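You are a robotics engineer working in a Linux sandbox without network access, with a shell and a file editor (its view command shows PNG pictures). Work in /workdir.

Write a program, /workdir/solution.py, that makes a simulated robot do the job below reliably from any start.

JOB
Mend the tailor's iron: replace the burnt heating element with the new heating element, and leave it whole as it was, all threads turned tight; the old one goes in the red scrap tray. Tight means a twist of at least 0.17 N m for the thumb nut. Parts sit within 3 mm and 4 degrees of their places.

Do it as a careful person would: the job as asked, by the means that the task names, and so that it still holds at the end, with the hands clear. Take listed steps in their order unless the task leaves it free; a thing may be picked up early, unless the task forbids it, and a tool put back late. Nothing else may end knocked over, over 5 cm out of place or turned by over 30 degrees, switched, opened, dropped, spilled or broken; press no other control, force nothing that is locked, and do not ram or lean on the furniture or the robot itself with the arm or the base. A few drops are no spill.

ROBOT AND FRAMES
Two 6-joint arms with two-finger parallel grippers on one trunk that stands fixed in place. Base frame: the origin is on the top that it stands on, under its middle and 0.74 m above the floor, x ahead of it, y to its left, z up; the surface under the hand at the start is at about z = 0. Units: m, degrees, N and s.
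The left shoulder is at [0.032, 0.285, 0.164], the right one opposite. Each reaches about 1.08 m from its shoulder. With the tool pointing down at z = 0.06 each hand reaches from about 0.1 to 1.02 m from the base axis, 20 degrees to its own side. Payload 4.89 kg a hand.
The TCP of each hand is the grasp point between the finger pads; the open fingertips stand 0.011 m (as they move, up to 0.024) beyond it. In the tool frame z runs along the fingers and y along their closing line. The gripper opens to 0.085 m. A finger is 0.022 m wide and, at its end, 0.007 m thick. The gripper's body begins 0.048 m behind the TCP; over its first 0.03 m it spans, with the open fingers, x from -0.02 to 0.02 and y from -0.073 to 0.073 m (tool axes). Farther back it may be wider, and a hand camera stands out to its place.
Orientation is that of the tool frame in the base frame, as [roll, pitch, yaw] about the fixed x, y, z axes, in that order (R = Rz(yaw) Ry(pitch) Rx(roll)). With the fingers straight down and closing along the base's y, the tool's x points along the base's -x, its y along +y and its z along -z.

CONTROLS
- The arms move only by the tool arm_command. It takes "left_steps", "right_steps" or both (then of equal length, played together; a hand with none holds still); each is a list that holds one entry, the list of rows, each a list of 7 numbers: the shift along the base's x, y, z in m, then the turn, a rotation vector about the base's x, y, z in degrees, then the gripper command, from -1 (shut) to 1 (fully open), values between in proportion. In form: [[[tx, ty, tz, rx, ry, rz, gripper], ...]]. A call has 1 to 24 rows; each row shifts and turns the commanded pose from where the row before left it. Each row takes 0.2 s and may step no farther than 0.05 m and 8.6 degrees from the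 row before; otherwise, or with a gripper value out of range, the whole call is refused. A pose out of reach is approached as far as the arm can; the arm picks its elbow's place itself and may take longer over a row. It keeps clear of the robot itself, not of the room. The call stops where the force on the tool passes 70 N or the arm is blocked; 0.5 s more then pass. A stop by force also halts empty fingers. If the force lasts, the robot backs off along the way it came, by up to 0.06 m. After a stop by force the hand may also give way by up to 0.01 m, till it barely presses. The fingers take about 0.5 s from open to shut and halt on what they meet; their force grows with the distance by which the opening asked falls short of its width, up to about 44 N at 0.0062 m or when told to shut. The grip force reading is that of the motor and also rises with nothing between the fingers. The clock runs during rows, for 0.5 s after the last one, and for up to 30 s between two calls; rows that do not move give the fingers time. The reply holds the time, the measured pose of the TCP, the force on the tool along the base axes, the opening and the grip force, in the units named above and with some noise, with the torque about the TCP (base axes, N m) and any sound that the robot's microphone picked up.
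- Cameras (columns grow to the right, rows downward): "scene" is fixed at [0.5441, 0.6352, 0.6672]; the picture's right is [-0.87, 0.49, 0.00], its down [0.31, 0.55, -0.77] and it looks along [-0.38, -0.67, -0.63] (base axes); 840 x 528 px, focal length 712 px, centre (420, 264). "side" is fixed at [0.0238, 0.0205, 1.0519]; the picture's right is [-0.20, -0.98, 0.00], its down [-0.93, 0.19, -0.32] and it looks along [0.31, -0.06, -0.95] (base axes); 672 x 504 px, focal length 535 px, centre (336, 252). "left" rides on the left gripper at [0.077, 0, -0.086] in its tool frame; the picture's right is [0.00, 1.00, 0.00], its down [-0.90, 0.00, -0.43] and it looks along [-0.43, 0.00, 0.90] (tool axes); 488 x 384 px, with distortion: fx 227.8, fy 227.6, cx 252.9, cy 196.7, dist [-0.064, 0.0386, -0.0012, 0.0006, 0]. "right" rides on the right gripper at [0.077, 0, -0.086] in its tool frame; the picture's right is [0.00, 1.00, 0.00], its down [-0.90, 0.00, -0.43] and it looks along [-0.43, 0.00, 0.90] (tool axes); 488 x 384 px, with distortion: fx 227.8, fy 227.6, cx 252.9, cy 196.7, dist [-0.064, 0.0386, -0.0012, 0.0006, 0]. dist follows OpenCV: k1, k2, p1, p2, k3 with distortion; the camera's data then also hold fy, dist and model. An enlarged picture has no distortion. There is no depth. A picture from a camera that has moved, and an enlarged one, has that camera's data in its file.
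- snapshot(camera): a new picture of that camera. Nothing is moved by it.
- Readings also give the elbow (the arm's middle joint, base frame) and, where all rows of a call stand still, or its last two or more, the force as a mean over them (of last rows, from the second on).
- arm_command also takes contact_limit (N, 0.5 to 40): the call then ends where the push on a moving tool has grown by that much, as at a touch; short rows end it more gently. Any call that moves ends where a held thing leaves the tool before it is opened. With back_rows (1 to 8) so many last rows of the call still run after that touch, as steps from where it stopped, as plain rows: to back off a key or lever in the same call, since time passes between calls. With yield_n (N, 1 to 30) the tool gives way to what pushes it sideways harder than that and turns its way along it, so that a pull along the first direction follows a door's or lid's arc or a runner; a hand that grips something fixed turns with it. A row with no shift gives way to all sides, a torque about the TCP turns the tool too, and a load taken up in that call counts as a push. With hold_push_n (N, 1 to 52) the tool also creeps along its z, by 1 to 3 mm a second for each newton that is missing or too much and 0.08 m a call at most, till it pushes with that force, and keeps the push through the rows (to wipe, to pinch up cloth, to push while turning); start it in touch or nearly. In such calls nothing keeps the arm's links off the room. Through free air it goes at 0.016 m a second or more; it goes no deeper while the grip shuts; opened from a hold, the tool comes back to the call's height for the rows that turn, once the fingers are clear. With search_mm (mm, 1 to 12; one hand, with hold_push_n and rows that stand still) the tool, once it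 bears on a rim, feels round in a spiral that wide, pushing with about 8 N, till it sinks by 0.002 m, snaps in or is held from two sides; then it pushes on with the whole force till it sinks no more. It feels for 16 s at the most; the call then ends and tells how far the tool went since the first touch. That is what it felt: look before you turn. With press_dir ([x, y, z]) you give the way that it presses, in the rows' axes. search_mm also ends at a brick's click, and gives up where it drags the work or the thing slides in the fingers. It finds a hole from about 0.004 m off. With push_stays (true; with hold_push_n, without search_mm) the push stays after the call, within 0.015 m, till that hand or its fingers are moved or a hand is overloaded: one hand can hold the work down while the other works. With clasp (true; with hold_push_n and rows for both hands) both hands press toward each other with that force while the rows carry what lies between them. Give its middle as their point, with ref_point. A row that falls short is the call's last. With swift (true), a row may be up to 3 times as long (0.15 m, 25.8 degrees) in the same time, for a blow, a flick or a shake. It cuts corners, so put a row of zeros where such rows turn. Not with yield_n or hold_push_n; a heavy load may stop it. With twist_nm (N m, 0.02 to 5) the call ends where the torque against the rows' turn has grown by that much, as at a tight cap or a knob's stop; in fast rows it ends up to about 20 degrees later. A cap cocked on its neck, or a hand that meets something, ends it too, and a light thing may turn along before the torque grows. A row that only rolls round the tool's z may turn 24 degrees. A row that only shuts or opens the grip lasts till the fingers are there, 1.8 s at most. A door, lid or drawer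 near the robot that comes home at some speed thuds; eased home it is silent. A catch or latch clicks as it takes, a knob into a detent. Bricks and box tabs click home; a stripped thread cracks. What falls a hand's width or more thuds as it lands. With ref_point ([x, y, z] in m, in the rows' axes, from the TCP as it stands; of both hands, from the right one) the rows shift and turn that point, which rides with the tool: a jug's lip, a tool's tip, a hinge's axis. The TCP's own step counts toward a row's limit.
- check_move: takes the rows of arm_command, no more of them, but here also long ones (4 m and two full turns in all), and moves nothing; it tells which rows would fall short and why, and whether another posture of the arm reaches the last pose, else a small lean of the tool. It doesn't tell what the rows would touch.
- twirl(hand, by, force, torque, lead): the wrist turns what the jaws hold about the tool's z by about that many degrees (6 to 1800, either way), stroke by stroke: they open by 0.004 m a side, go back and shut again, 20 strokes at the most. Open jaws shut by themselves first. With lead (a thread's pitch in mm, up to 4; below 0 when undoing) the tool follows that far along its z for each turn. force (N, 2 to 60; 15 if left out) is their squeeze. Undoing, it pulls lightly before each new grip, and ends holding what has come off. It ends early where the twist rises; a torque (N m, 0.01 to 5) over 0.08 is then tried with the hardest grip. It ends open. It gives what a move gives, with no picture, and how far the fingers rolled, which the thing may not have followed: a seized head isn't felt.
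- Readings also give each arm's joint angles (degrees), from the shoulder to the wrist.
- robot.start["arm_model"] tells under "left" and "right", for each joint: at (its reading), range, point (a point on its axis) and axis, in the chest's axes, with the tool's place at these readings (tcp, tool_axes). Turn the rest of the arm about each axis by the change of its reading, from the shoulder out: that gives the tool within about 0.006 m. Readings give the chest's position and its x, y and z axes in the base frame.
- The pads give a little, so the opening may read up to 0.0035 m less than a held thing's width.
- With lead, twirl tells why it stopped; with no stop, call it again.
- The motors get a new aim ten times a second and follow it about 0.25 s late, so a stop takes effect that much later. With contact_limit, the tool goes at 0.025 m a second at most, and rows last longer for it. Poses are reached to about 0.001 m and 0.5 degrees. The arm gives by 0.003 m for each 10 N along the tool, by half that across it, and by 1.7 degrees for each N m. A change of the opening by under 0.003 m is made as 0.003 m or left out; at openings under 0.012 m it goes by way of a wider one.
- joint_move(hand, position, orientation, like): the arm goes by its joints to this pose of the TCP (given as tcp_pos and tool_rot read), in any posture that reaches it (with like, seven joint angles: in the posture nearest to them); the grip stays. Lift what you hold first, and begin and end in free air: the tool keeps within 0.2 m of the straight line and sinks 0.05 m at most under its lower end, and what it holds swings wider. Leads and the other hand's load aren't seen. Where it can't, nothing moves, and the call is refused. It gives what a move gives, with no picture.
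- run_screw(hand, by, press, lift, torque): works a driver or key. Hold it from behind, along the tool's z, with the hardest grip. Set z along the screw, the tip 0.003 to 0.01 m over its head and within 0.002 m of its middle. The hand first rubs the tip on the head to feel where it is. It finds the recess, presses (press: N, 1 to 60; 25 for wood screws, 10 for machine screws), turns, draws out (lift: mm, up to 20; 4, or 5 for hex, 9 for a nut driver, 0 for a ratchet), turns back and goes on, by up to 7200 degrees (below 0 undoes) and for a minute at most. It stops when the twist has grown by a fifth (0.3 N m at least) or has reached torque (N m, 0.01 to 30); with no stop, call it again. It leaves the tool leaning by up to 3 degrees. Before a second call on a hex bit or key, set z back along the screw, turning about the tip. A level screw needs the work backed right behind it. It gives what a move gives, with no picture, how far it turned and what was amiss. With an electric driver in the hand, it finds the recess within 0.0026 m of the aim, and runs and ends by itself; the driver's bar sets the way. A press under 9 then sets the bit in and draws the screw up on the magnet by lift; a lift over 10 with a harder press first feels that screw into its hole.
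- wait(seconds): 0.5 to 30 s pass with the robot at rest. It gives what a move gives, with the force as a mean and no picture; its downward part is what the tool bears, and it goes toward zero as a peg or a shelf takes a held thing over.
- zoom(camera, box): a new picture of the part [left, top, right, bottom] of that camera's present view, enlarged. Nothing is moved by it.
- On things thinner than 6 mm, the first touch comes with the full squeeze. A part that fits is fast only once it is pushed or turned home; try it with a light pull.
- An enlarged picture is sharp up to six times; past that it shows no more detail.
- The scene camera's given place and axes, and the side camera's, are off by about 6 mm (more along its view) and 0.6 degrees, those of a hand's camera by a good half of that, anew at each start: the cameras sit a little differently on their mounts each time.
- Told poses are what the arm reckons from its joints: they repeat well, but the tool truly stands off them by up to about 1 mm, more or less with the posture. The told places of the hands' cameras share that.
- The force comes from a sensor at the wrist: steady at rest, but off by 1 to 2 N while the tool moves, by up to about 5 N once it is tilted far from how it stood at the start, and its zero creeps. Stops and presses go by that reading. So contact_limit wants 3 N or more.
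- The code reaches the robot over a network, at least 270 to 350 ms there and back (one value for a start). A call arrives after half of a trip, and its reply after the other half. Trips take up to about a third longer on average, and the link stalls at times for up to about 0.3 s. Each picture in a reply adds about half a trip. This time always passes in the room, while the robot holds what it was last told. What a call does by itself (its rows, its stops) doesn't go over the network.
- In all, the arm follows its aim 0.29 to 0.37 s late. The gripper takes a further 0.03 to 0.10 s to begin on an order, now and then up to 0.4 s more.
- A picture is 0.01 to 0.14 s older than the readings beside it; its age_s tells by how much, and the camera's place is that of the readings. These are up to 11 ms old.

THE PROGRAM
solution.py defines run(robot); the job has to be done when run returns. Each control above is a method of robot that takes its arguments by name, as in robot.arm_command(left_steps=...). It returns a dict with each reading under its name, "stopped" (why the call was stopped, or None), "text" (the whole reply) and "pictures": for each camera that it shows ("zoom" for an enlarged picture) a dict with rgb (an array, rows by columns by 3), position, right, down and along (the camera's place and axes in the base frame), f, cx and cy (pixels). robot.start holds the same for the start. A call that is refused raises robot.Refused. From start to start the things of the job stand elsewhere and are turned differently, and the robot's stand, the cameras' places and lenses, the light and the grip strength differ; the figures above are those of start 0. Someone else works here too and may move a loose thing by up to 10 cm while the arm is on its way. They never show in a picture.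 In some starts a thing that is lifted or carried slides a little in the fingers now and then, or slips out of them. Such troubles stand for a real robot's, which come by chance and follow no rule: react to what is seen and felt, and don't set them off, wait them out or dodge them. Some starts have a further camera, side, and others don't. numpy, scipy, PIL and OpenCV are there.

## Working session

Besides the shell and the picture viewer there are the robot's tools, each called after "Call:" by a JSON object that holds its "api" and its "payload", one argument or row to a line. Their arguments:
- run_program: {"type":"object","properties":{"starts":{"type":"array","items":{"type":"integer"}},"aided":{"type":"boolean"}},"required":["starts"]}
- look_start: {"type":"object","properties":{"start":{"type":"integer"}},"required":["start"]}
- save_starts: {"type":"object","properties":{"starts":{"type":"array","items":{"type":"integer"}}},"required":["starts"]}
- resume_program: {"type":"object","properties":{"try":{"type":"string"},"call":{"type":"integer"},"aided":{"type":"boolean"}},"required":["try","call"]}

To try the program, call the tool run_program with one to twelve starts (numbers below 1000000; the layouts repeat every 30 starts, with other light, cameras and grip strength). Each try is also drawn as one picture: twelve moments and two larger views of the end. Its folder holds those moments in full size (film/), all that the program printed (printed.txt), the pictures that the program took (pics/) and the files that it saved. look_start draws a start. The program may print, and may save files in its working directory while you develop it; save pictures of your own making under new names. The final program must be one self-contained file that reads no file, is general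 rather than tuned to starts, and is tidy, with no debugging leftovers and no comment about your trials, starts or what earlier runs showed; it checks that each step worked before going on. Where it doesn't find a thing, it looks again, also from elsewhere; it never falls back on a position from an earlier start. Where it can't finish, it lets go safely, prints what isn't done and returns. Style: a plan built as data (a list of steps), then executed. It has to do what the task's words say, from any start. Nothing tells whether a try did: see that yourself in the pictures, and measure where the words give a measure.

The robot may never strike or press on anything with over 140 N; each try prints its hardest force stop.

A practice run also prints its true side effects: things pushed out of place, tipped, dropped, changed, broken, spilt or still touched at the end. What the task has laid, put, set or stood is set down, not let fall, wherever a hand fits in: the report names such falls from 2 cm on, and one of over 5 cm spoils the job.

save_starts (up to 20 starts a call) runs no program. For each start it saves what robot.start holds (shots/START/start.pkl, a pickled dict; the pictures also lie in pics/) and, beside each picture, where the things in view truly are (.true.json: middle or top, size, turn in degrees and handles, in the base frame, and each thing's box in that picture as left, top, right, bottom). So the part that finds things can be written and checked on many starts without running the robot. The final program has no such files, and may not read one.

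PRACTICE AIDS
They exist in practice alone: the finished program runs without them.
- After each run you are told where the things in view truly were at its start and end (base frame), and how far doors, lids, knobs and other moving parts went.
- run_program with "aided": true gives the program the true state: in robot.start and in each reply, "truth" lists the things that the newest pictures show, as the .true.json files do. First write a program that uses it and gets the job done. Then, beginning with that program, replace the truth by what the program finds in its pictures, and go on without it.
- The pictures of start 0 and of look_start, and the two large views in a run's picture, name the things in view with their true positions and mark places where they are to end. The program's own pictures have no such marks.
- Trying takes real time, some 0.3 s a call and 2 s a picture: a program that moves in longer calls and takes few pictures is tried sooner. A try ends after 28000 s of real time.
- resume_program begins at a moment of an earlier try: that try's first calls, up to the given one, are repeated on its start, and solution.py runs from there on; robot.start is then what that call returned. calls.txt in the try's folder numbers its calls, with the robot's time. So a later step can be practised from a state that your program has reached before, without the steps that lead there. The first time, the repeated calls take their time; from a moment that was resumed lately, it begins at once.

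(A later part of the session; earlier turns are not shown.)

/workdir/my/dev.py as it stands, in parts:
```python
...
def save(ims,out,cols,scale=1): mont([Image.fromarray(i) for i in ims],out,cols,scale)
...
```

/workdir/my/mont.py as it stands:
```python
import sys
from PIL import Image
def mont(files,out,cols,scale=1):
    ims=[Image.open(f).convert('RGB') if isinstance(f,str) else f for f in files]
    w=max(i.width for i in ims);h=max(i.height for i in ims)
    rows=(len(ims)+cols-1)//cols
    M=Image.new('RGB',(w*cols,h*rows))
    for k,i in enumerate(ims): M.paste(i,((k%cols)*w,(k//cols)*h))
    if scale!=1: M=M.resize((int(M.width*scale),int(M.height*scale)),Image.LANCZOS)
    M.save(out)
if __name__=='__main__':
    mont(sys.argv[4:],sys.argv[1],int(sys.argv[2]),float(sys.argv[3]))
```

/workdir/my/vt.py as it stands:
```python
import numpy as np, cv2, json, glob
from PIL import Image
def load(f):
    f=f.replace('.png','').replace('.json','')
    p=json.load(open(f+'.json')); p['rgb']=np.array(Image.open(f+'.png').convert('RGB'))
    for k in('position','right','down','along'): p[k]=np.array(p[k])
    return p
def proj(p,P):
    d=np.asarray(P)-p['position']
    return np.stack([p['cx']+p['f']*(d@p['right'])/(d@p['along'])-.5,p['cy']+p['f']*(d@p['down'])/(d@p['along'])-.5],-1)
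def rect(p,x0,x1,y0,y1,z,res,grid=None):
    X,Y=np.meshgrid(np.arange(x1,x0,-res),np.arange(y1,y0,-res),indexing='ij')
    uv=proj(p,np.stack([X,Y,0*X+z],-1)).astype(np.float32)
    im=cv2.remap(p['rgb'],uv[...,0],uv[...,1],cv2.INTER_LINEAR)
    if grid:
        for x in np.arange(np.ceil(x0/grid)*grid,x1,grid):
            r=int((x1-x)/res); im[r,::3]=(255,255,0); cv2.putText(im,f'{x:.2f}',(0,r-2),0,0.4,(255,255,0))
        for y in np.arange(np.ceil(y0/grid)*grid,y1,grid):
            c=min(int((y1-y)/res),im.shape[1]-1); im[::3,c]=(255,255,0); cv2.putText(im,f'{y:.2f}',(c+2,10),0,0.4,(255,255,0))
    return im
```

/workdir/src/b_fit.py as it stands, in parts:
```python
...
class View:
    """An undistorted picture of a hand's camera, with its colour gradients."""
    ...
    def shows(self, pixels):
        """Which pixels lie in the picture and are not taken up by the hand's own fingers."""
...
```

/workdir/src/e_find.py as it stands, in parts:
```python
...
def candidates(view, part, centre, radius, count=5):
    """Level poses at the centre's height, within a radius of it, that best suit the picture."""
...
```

View /tmp/a.png

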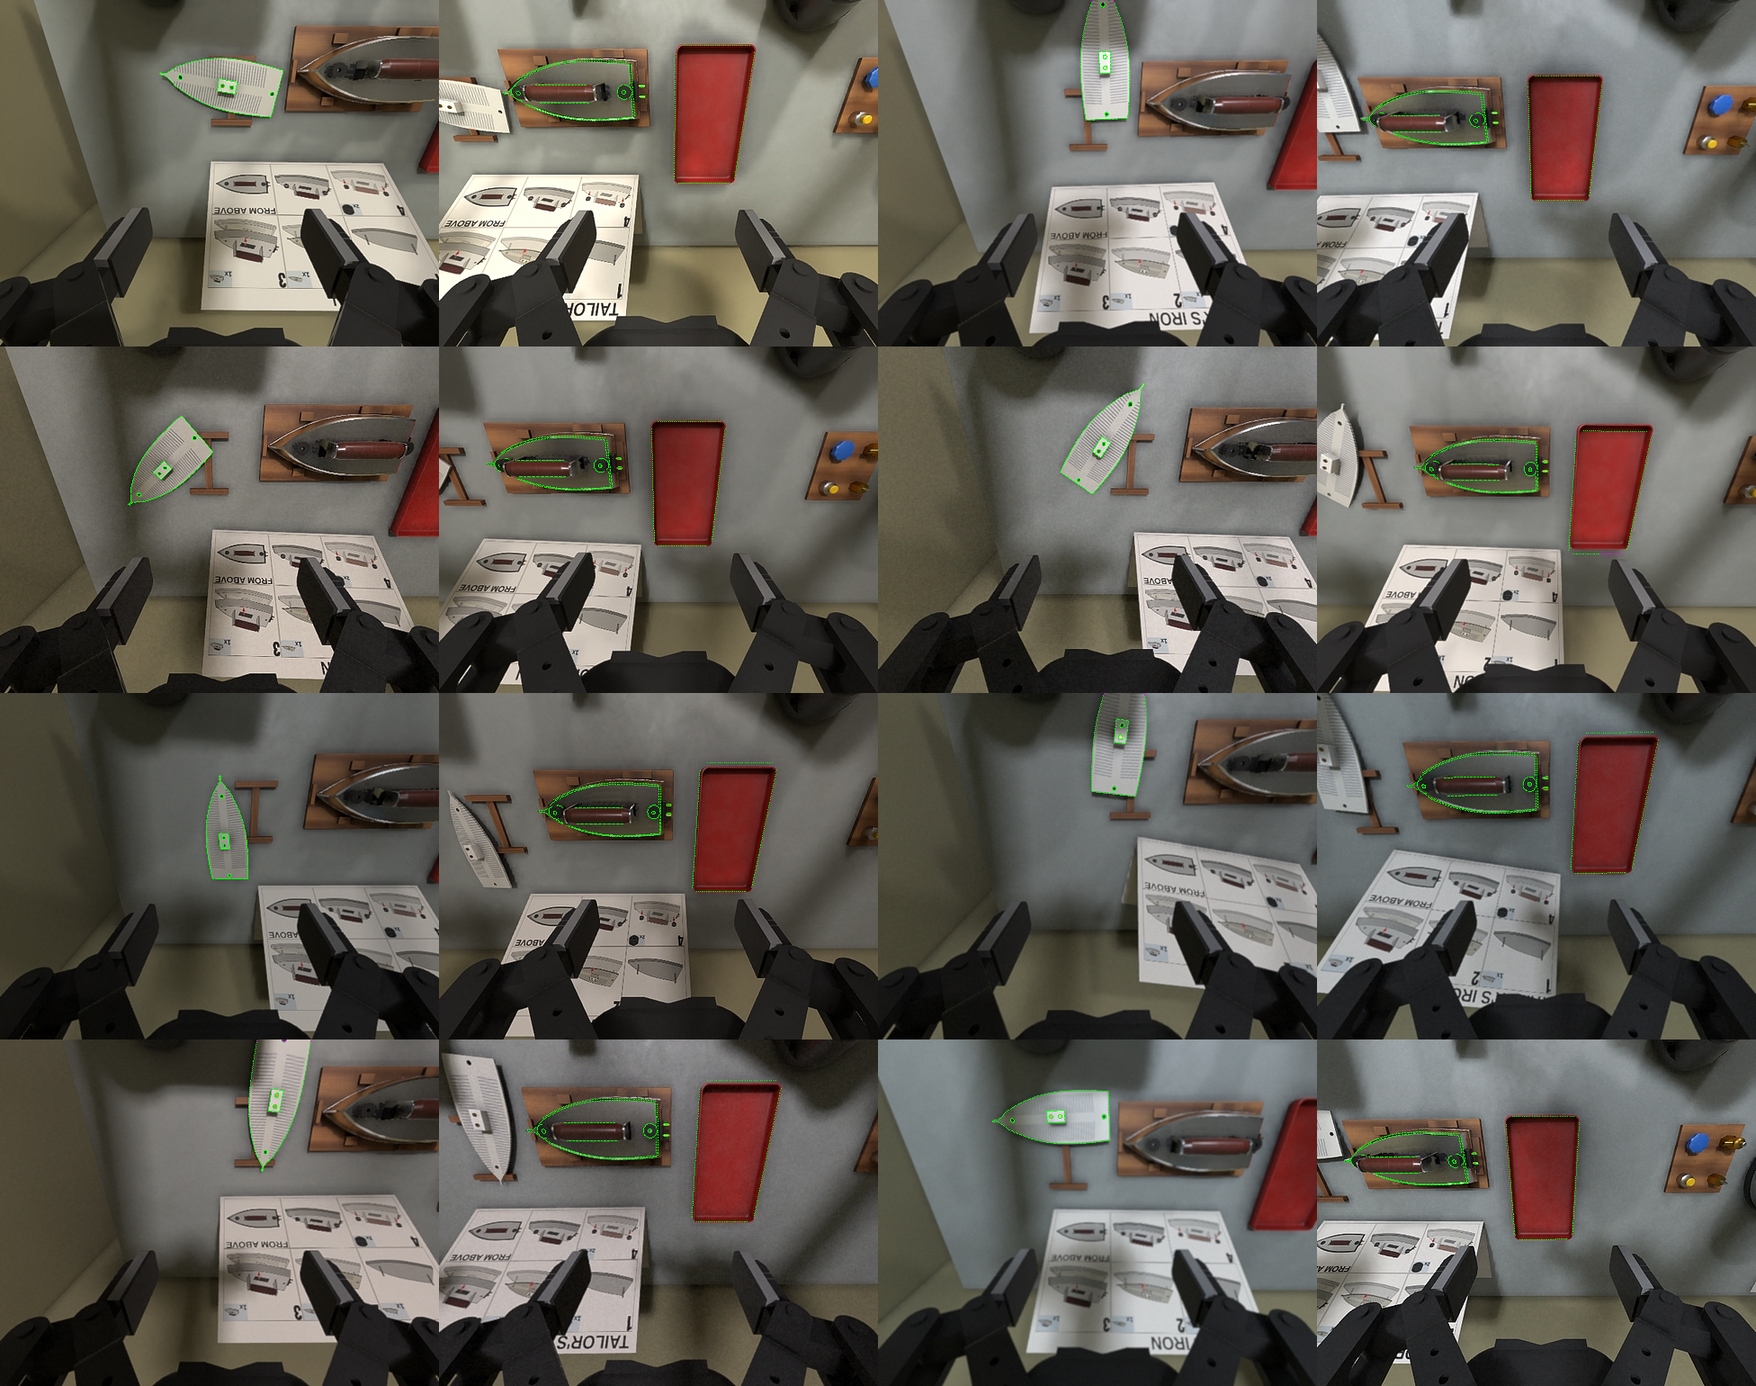

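```bash
cd /workdir
python3 - <<'E'
import pickle
s=pickle.load(open('/workdir/shots/0/start.pkl','rb'))
print([k for k in s]); print(s['arm_model']['left']); print(s['pictures']['left'].keys())
E
ls runs | tail -5; ls runs/007_start0 2>/dev/null; head -c 1500 runs/007_start0/calls.txt
```

```text
['stopped', 'text', 'time', 'left_tcp_pos', 'left_tool_rot', 'left_force', 'left_wrist_torque', 'left_gripper_width', 'left_gripper_force', 'left_joint angles', 'left_elbow', 'right_tcp_pos', 'right_tool_rot', 'right_force', 'right_wrist_torque', 'right_gripper_width', 'right_gripper_force', 'right_joint angles', 'right_elbow', 'chest position', 'chest axes', 'pictures', 'arm_model']
{'at': [11.72, 2.31, 0.01, 93.18, 95.43, 89.98, 11.72], 'range': [[-170.0, 170.0], [-95.0, 112.0], [0.0, 0.0], [2.0, 164.0], [-66.0, 273.0], [-170.0, 170.0], [-175.0, 175.0]], 'point': [[0.06, 0.42, 0.0], [0.032, 0.2849, 0.0], [0.032, 0.2849, 0.0], [0.0754, 0.4097, 0.4247], [0.4574, 0.3304, 0.3872], [0.4316, 0.206, 0.3872], [0.5294, 0.1857, 0.2871]], 'axis': [[0.0, 0.0, -1.0], [0.2031, 0.9791, 0.0], [0.0, 0.0, 0.0], [0.2031, 0.9791, 0.0], [-0.2031, -0.9791, 0.0], [0.9791, -0.2031, -0.001], [0.0011, 0.0002, 1.0]], 'slides': [False, False, False, False, False, False, False], 'tcp': [0.5293, 0.1857, 0.145], 'tool_axes': [[-1.0, 0.0, 0.0011], [0.0, 1.0, -0.0002], [-0.0011, -0.0002, -1.0]]}
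dict_keys(['position', 'right', 'down', 'along', 'f', 'cx', 'cy', 'fy', 'dist', 'model', 'age_s', 'rgb'])
011_start21
011_start23
011_start28
011_start6
011_start7
calls.txt
film.png
printed.txt
solution.py
1 3.2 s arm_command
2 5.2 s arm_command
3 6.8 s arm_command
4 9.1 s arm_command
5 13.3 s arm_command
6 18.4 s arm_command
7 23.4 s arm_command
8 28.0 s arm_command
9 32.5 s arm_command
10 37.4 s arm_command
11 42.4 s arm_command
12 47.2 s arm_command
13 51.8 s arm_command
14 56.8 s arm_command
15 61.6 s arm_command
16 66.2 s arm_command
17 71.2 s arm_command
18 76.2 s arm_command
19 80.6 s arm_command
20 85.6 s arm_command
21 90.5 s arm_command
22 95.5 s arm_command
23 100.3 s arm_command
24 104.8 s arm_command
25 109.8 s arm_command
26 114.8 s arm_command
27 119.5 s arm_command
28 124.5 s arm_command
29 125.9 s arm_command
30 126.2 s snapshot
31 128.2 s arm_command
32 128.6 s snapshot
33 129.1 s zoom
34 131.5 s arm_command
35 134.8 s arm_command
36 136.6 s arm_command
37 139.4 s arm_command
38 141.1 s arm_command
39 142.9 s arm_command
40 143.3 s snapshot
41 143.9 s snapshot
42 147.5 s arm_command
43 149.1 s arm_command
44 151.3 s arm_command
45 155.8 s arm_command
46 160.3 s arm_command
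47 165.3 s arm_command
48 170.3 s arm_command
49 175.2 s arm_command
50 179.8 s arm_command
51 184.2 s arm_command
52 189.2 s arm_command
53 193.6 s arm_command
54 198.6 s arm_command
55 203.7 s arm_command
56 208.3 s arm_command
57 213.3 s arm_command
58 217.9 s arm_command
59 223.0 s arm_command
60 227.5 s arm_command
61 232.5 s arm_command
62 237.1 s arm_command
63 242.1 s arm_command
64 247.0 s arm_command
65 251.6 s arm_command
66 256.1 s arm_command
67 257.5 s arm_command
68 258.9 s ar
```

```bash
cd /workdir/my; cat > mask.py <<'E'
from dev import *
ims=[]
for f,w in (('g0/196',.0365),('g0/152',.0277),('g0/176',.085),('v0/002',.085)):
    v=View(load(f'../data/{f}_zoom'),opening=w); im=v.rgb.astype(np.uint8).copy()
    m=v.shows(np.stack(np.meshgrid(np.arange(488),np.arange(384)),-1).astype(float)).astype(np.uint8)
    im[cv2.Canny(m*255,50,100)>0]=(0,255,0); ims.append(im); print(v.focal,v.centre)
save(ims,'/tmp/a.png',4,0.9)
E
python3 mask.py
```

```text
Traceback (most recent call last):
  File "/workdir/my/mask.py", line 6, in <module>
    im[cv2.Canny(m*255,50,100)>0]=(0,255,0); ims.append(im); print(v.focal,v.centre)
    ~~^^^^^^^^^^^^^^^^^^^^^^^^^^^
IndexError: boolean index did not match indexed array along axis 0; size of axis is 385 but size of corresponding boolean axis is 384
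```

View /tmp/a.png

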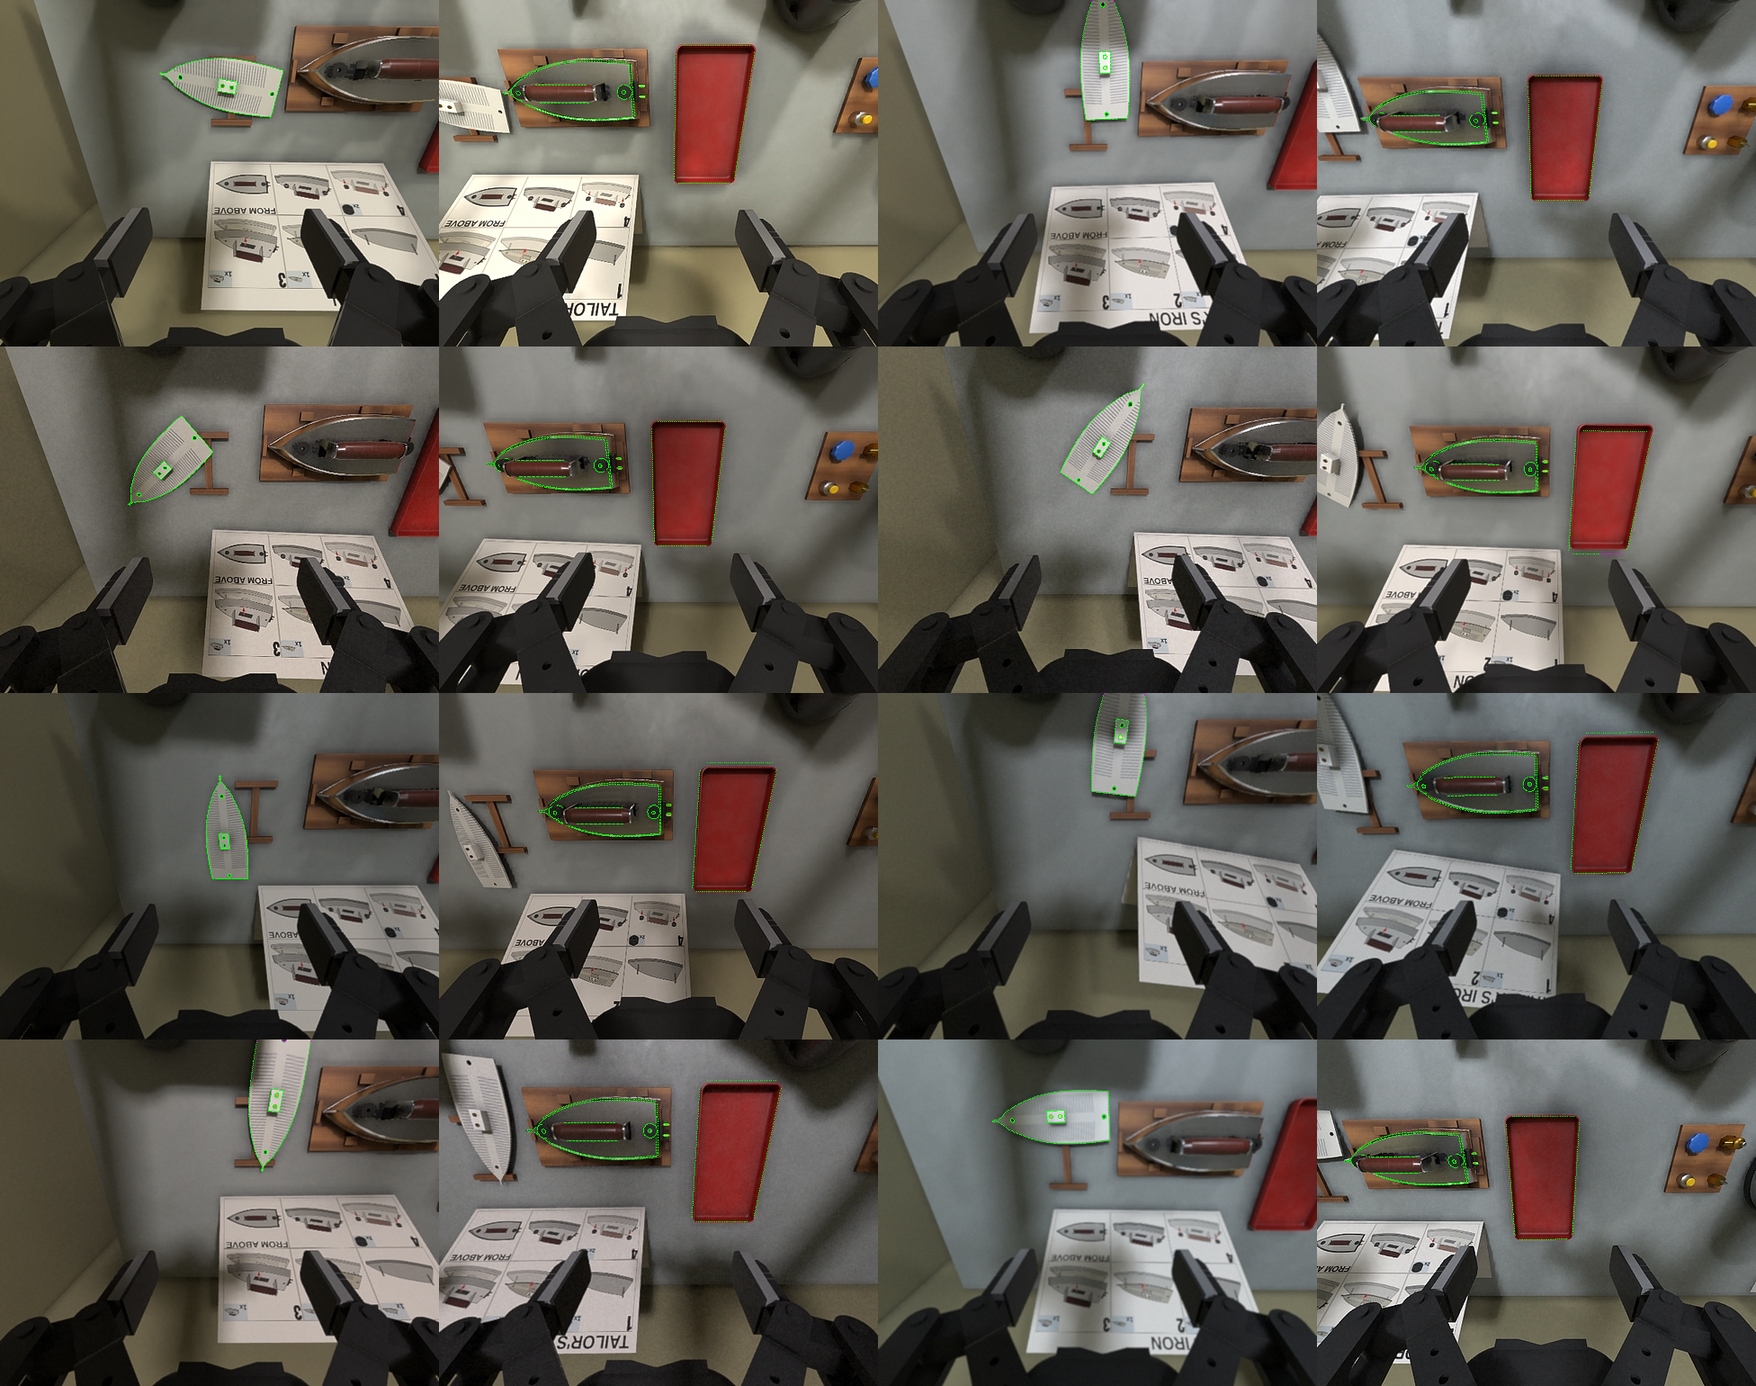

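```bash
cd /workdir/my; sed -i 's/np.arange(488),np.arange(384)/np.arange(v.size[0]),np.arange(v.size[1])/; s#/tmp/a.png#/tmp/m.png#' mask.py; python3 mask.py; grep -n "def stroke" -A14 ../runs/007_start0/solution.py | head -30
```

```text
222.3 [252.2 196.2]
407.9 [243.6 360.2]
333.2 [236.7 102.2]
222.3 [252.2 196.2]
```

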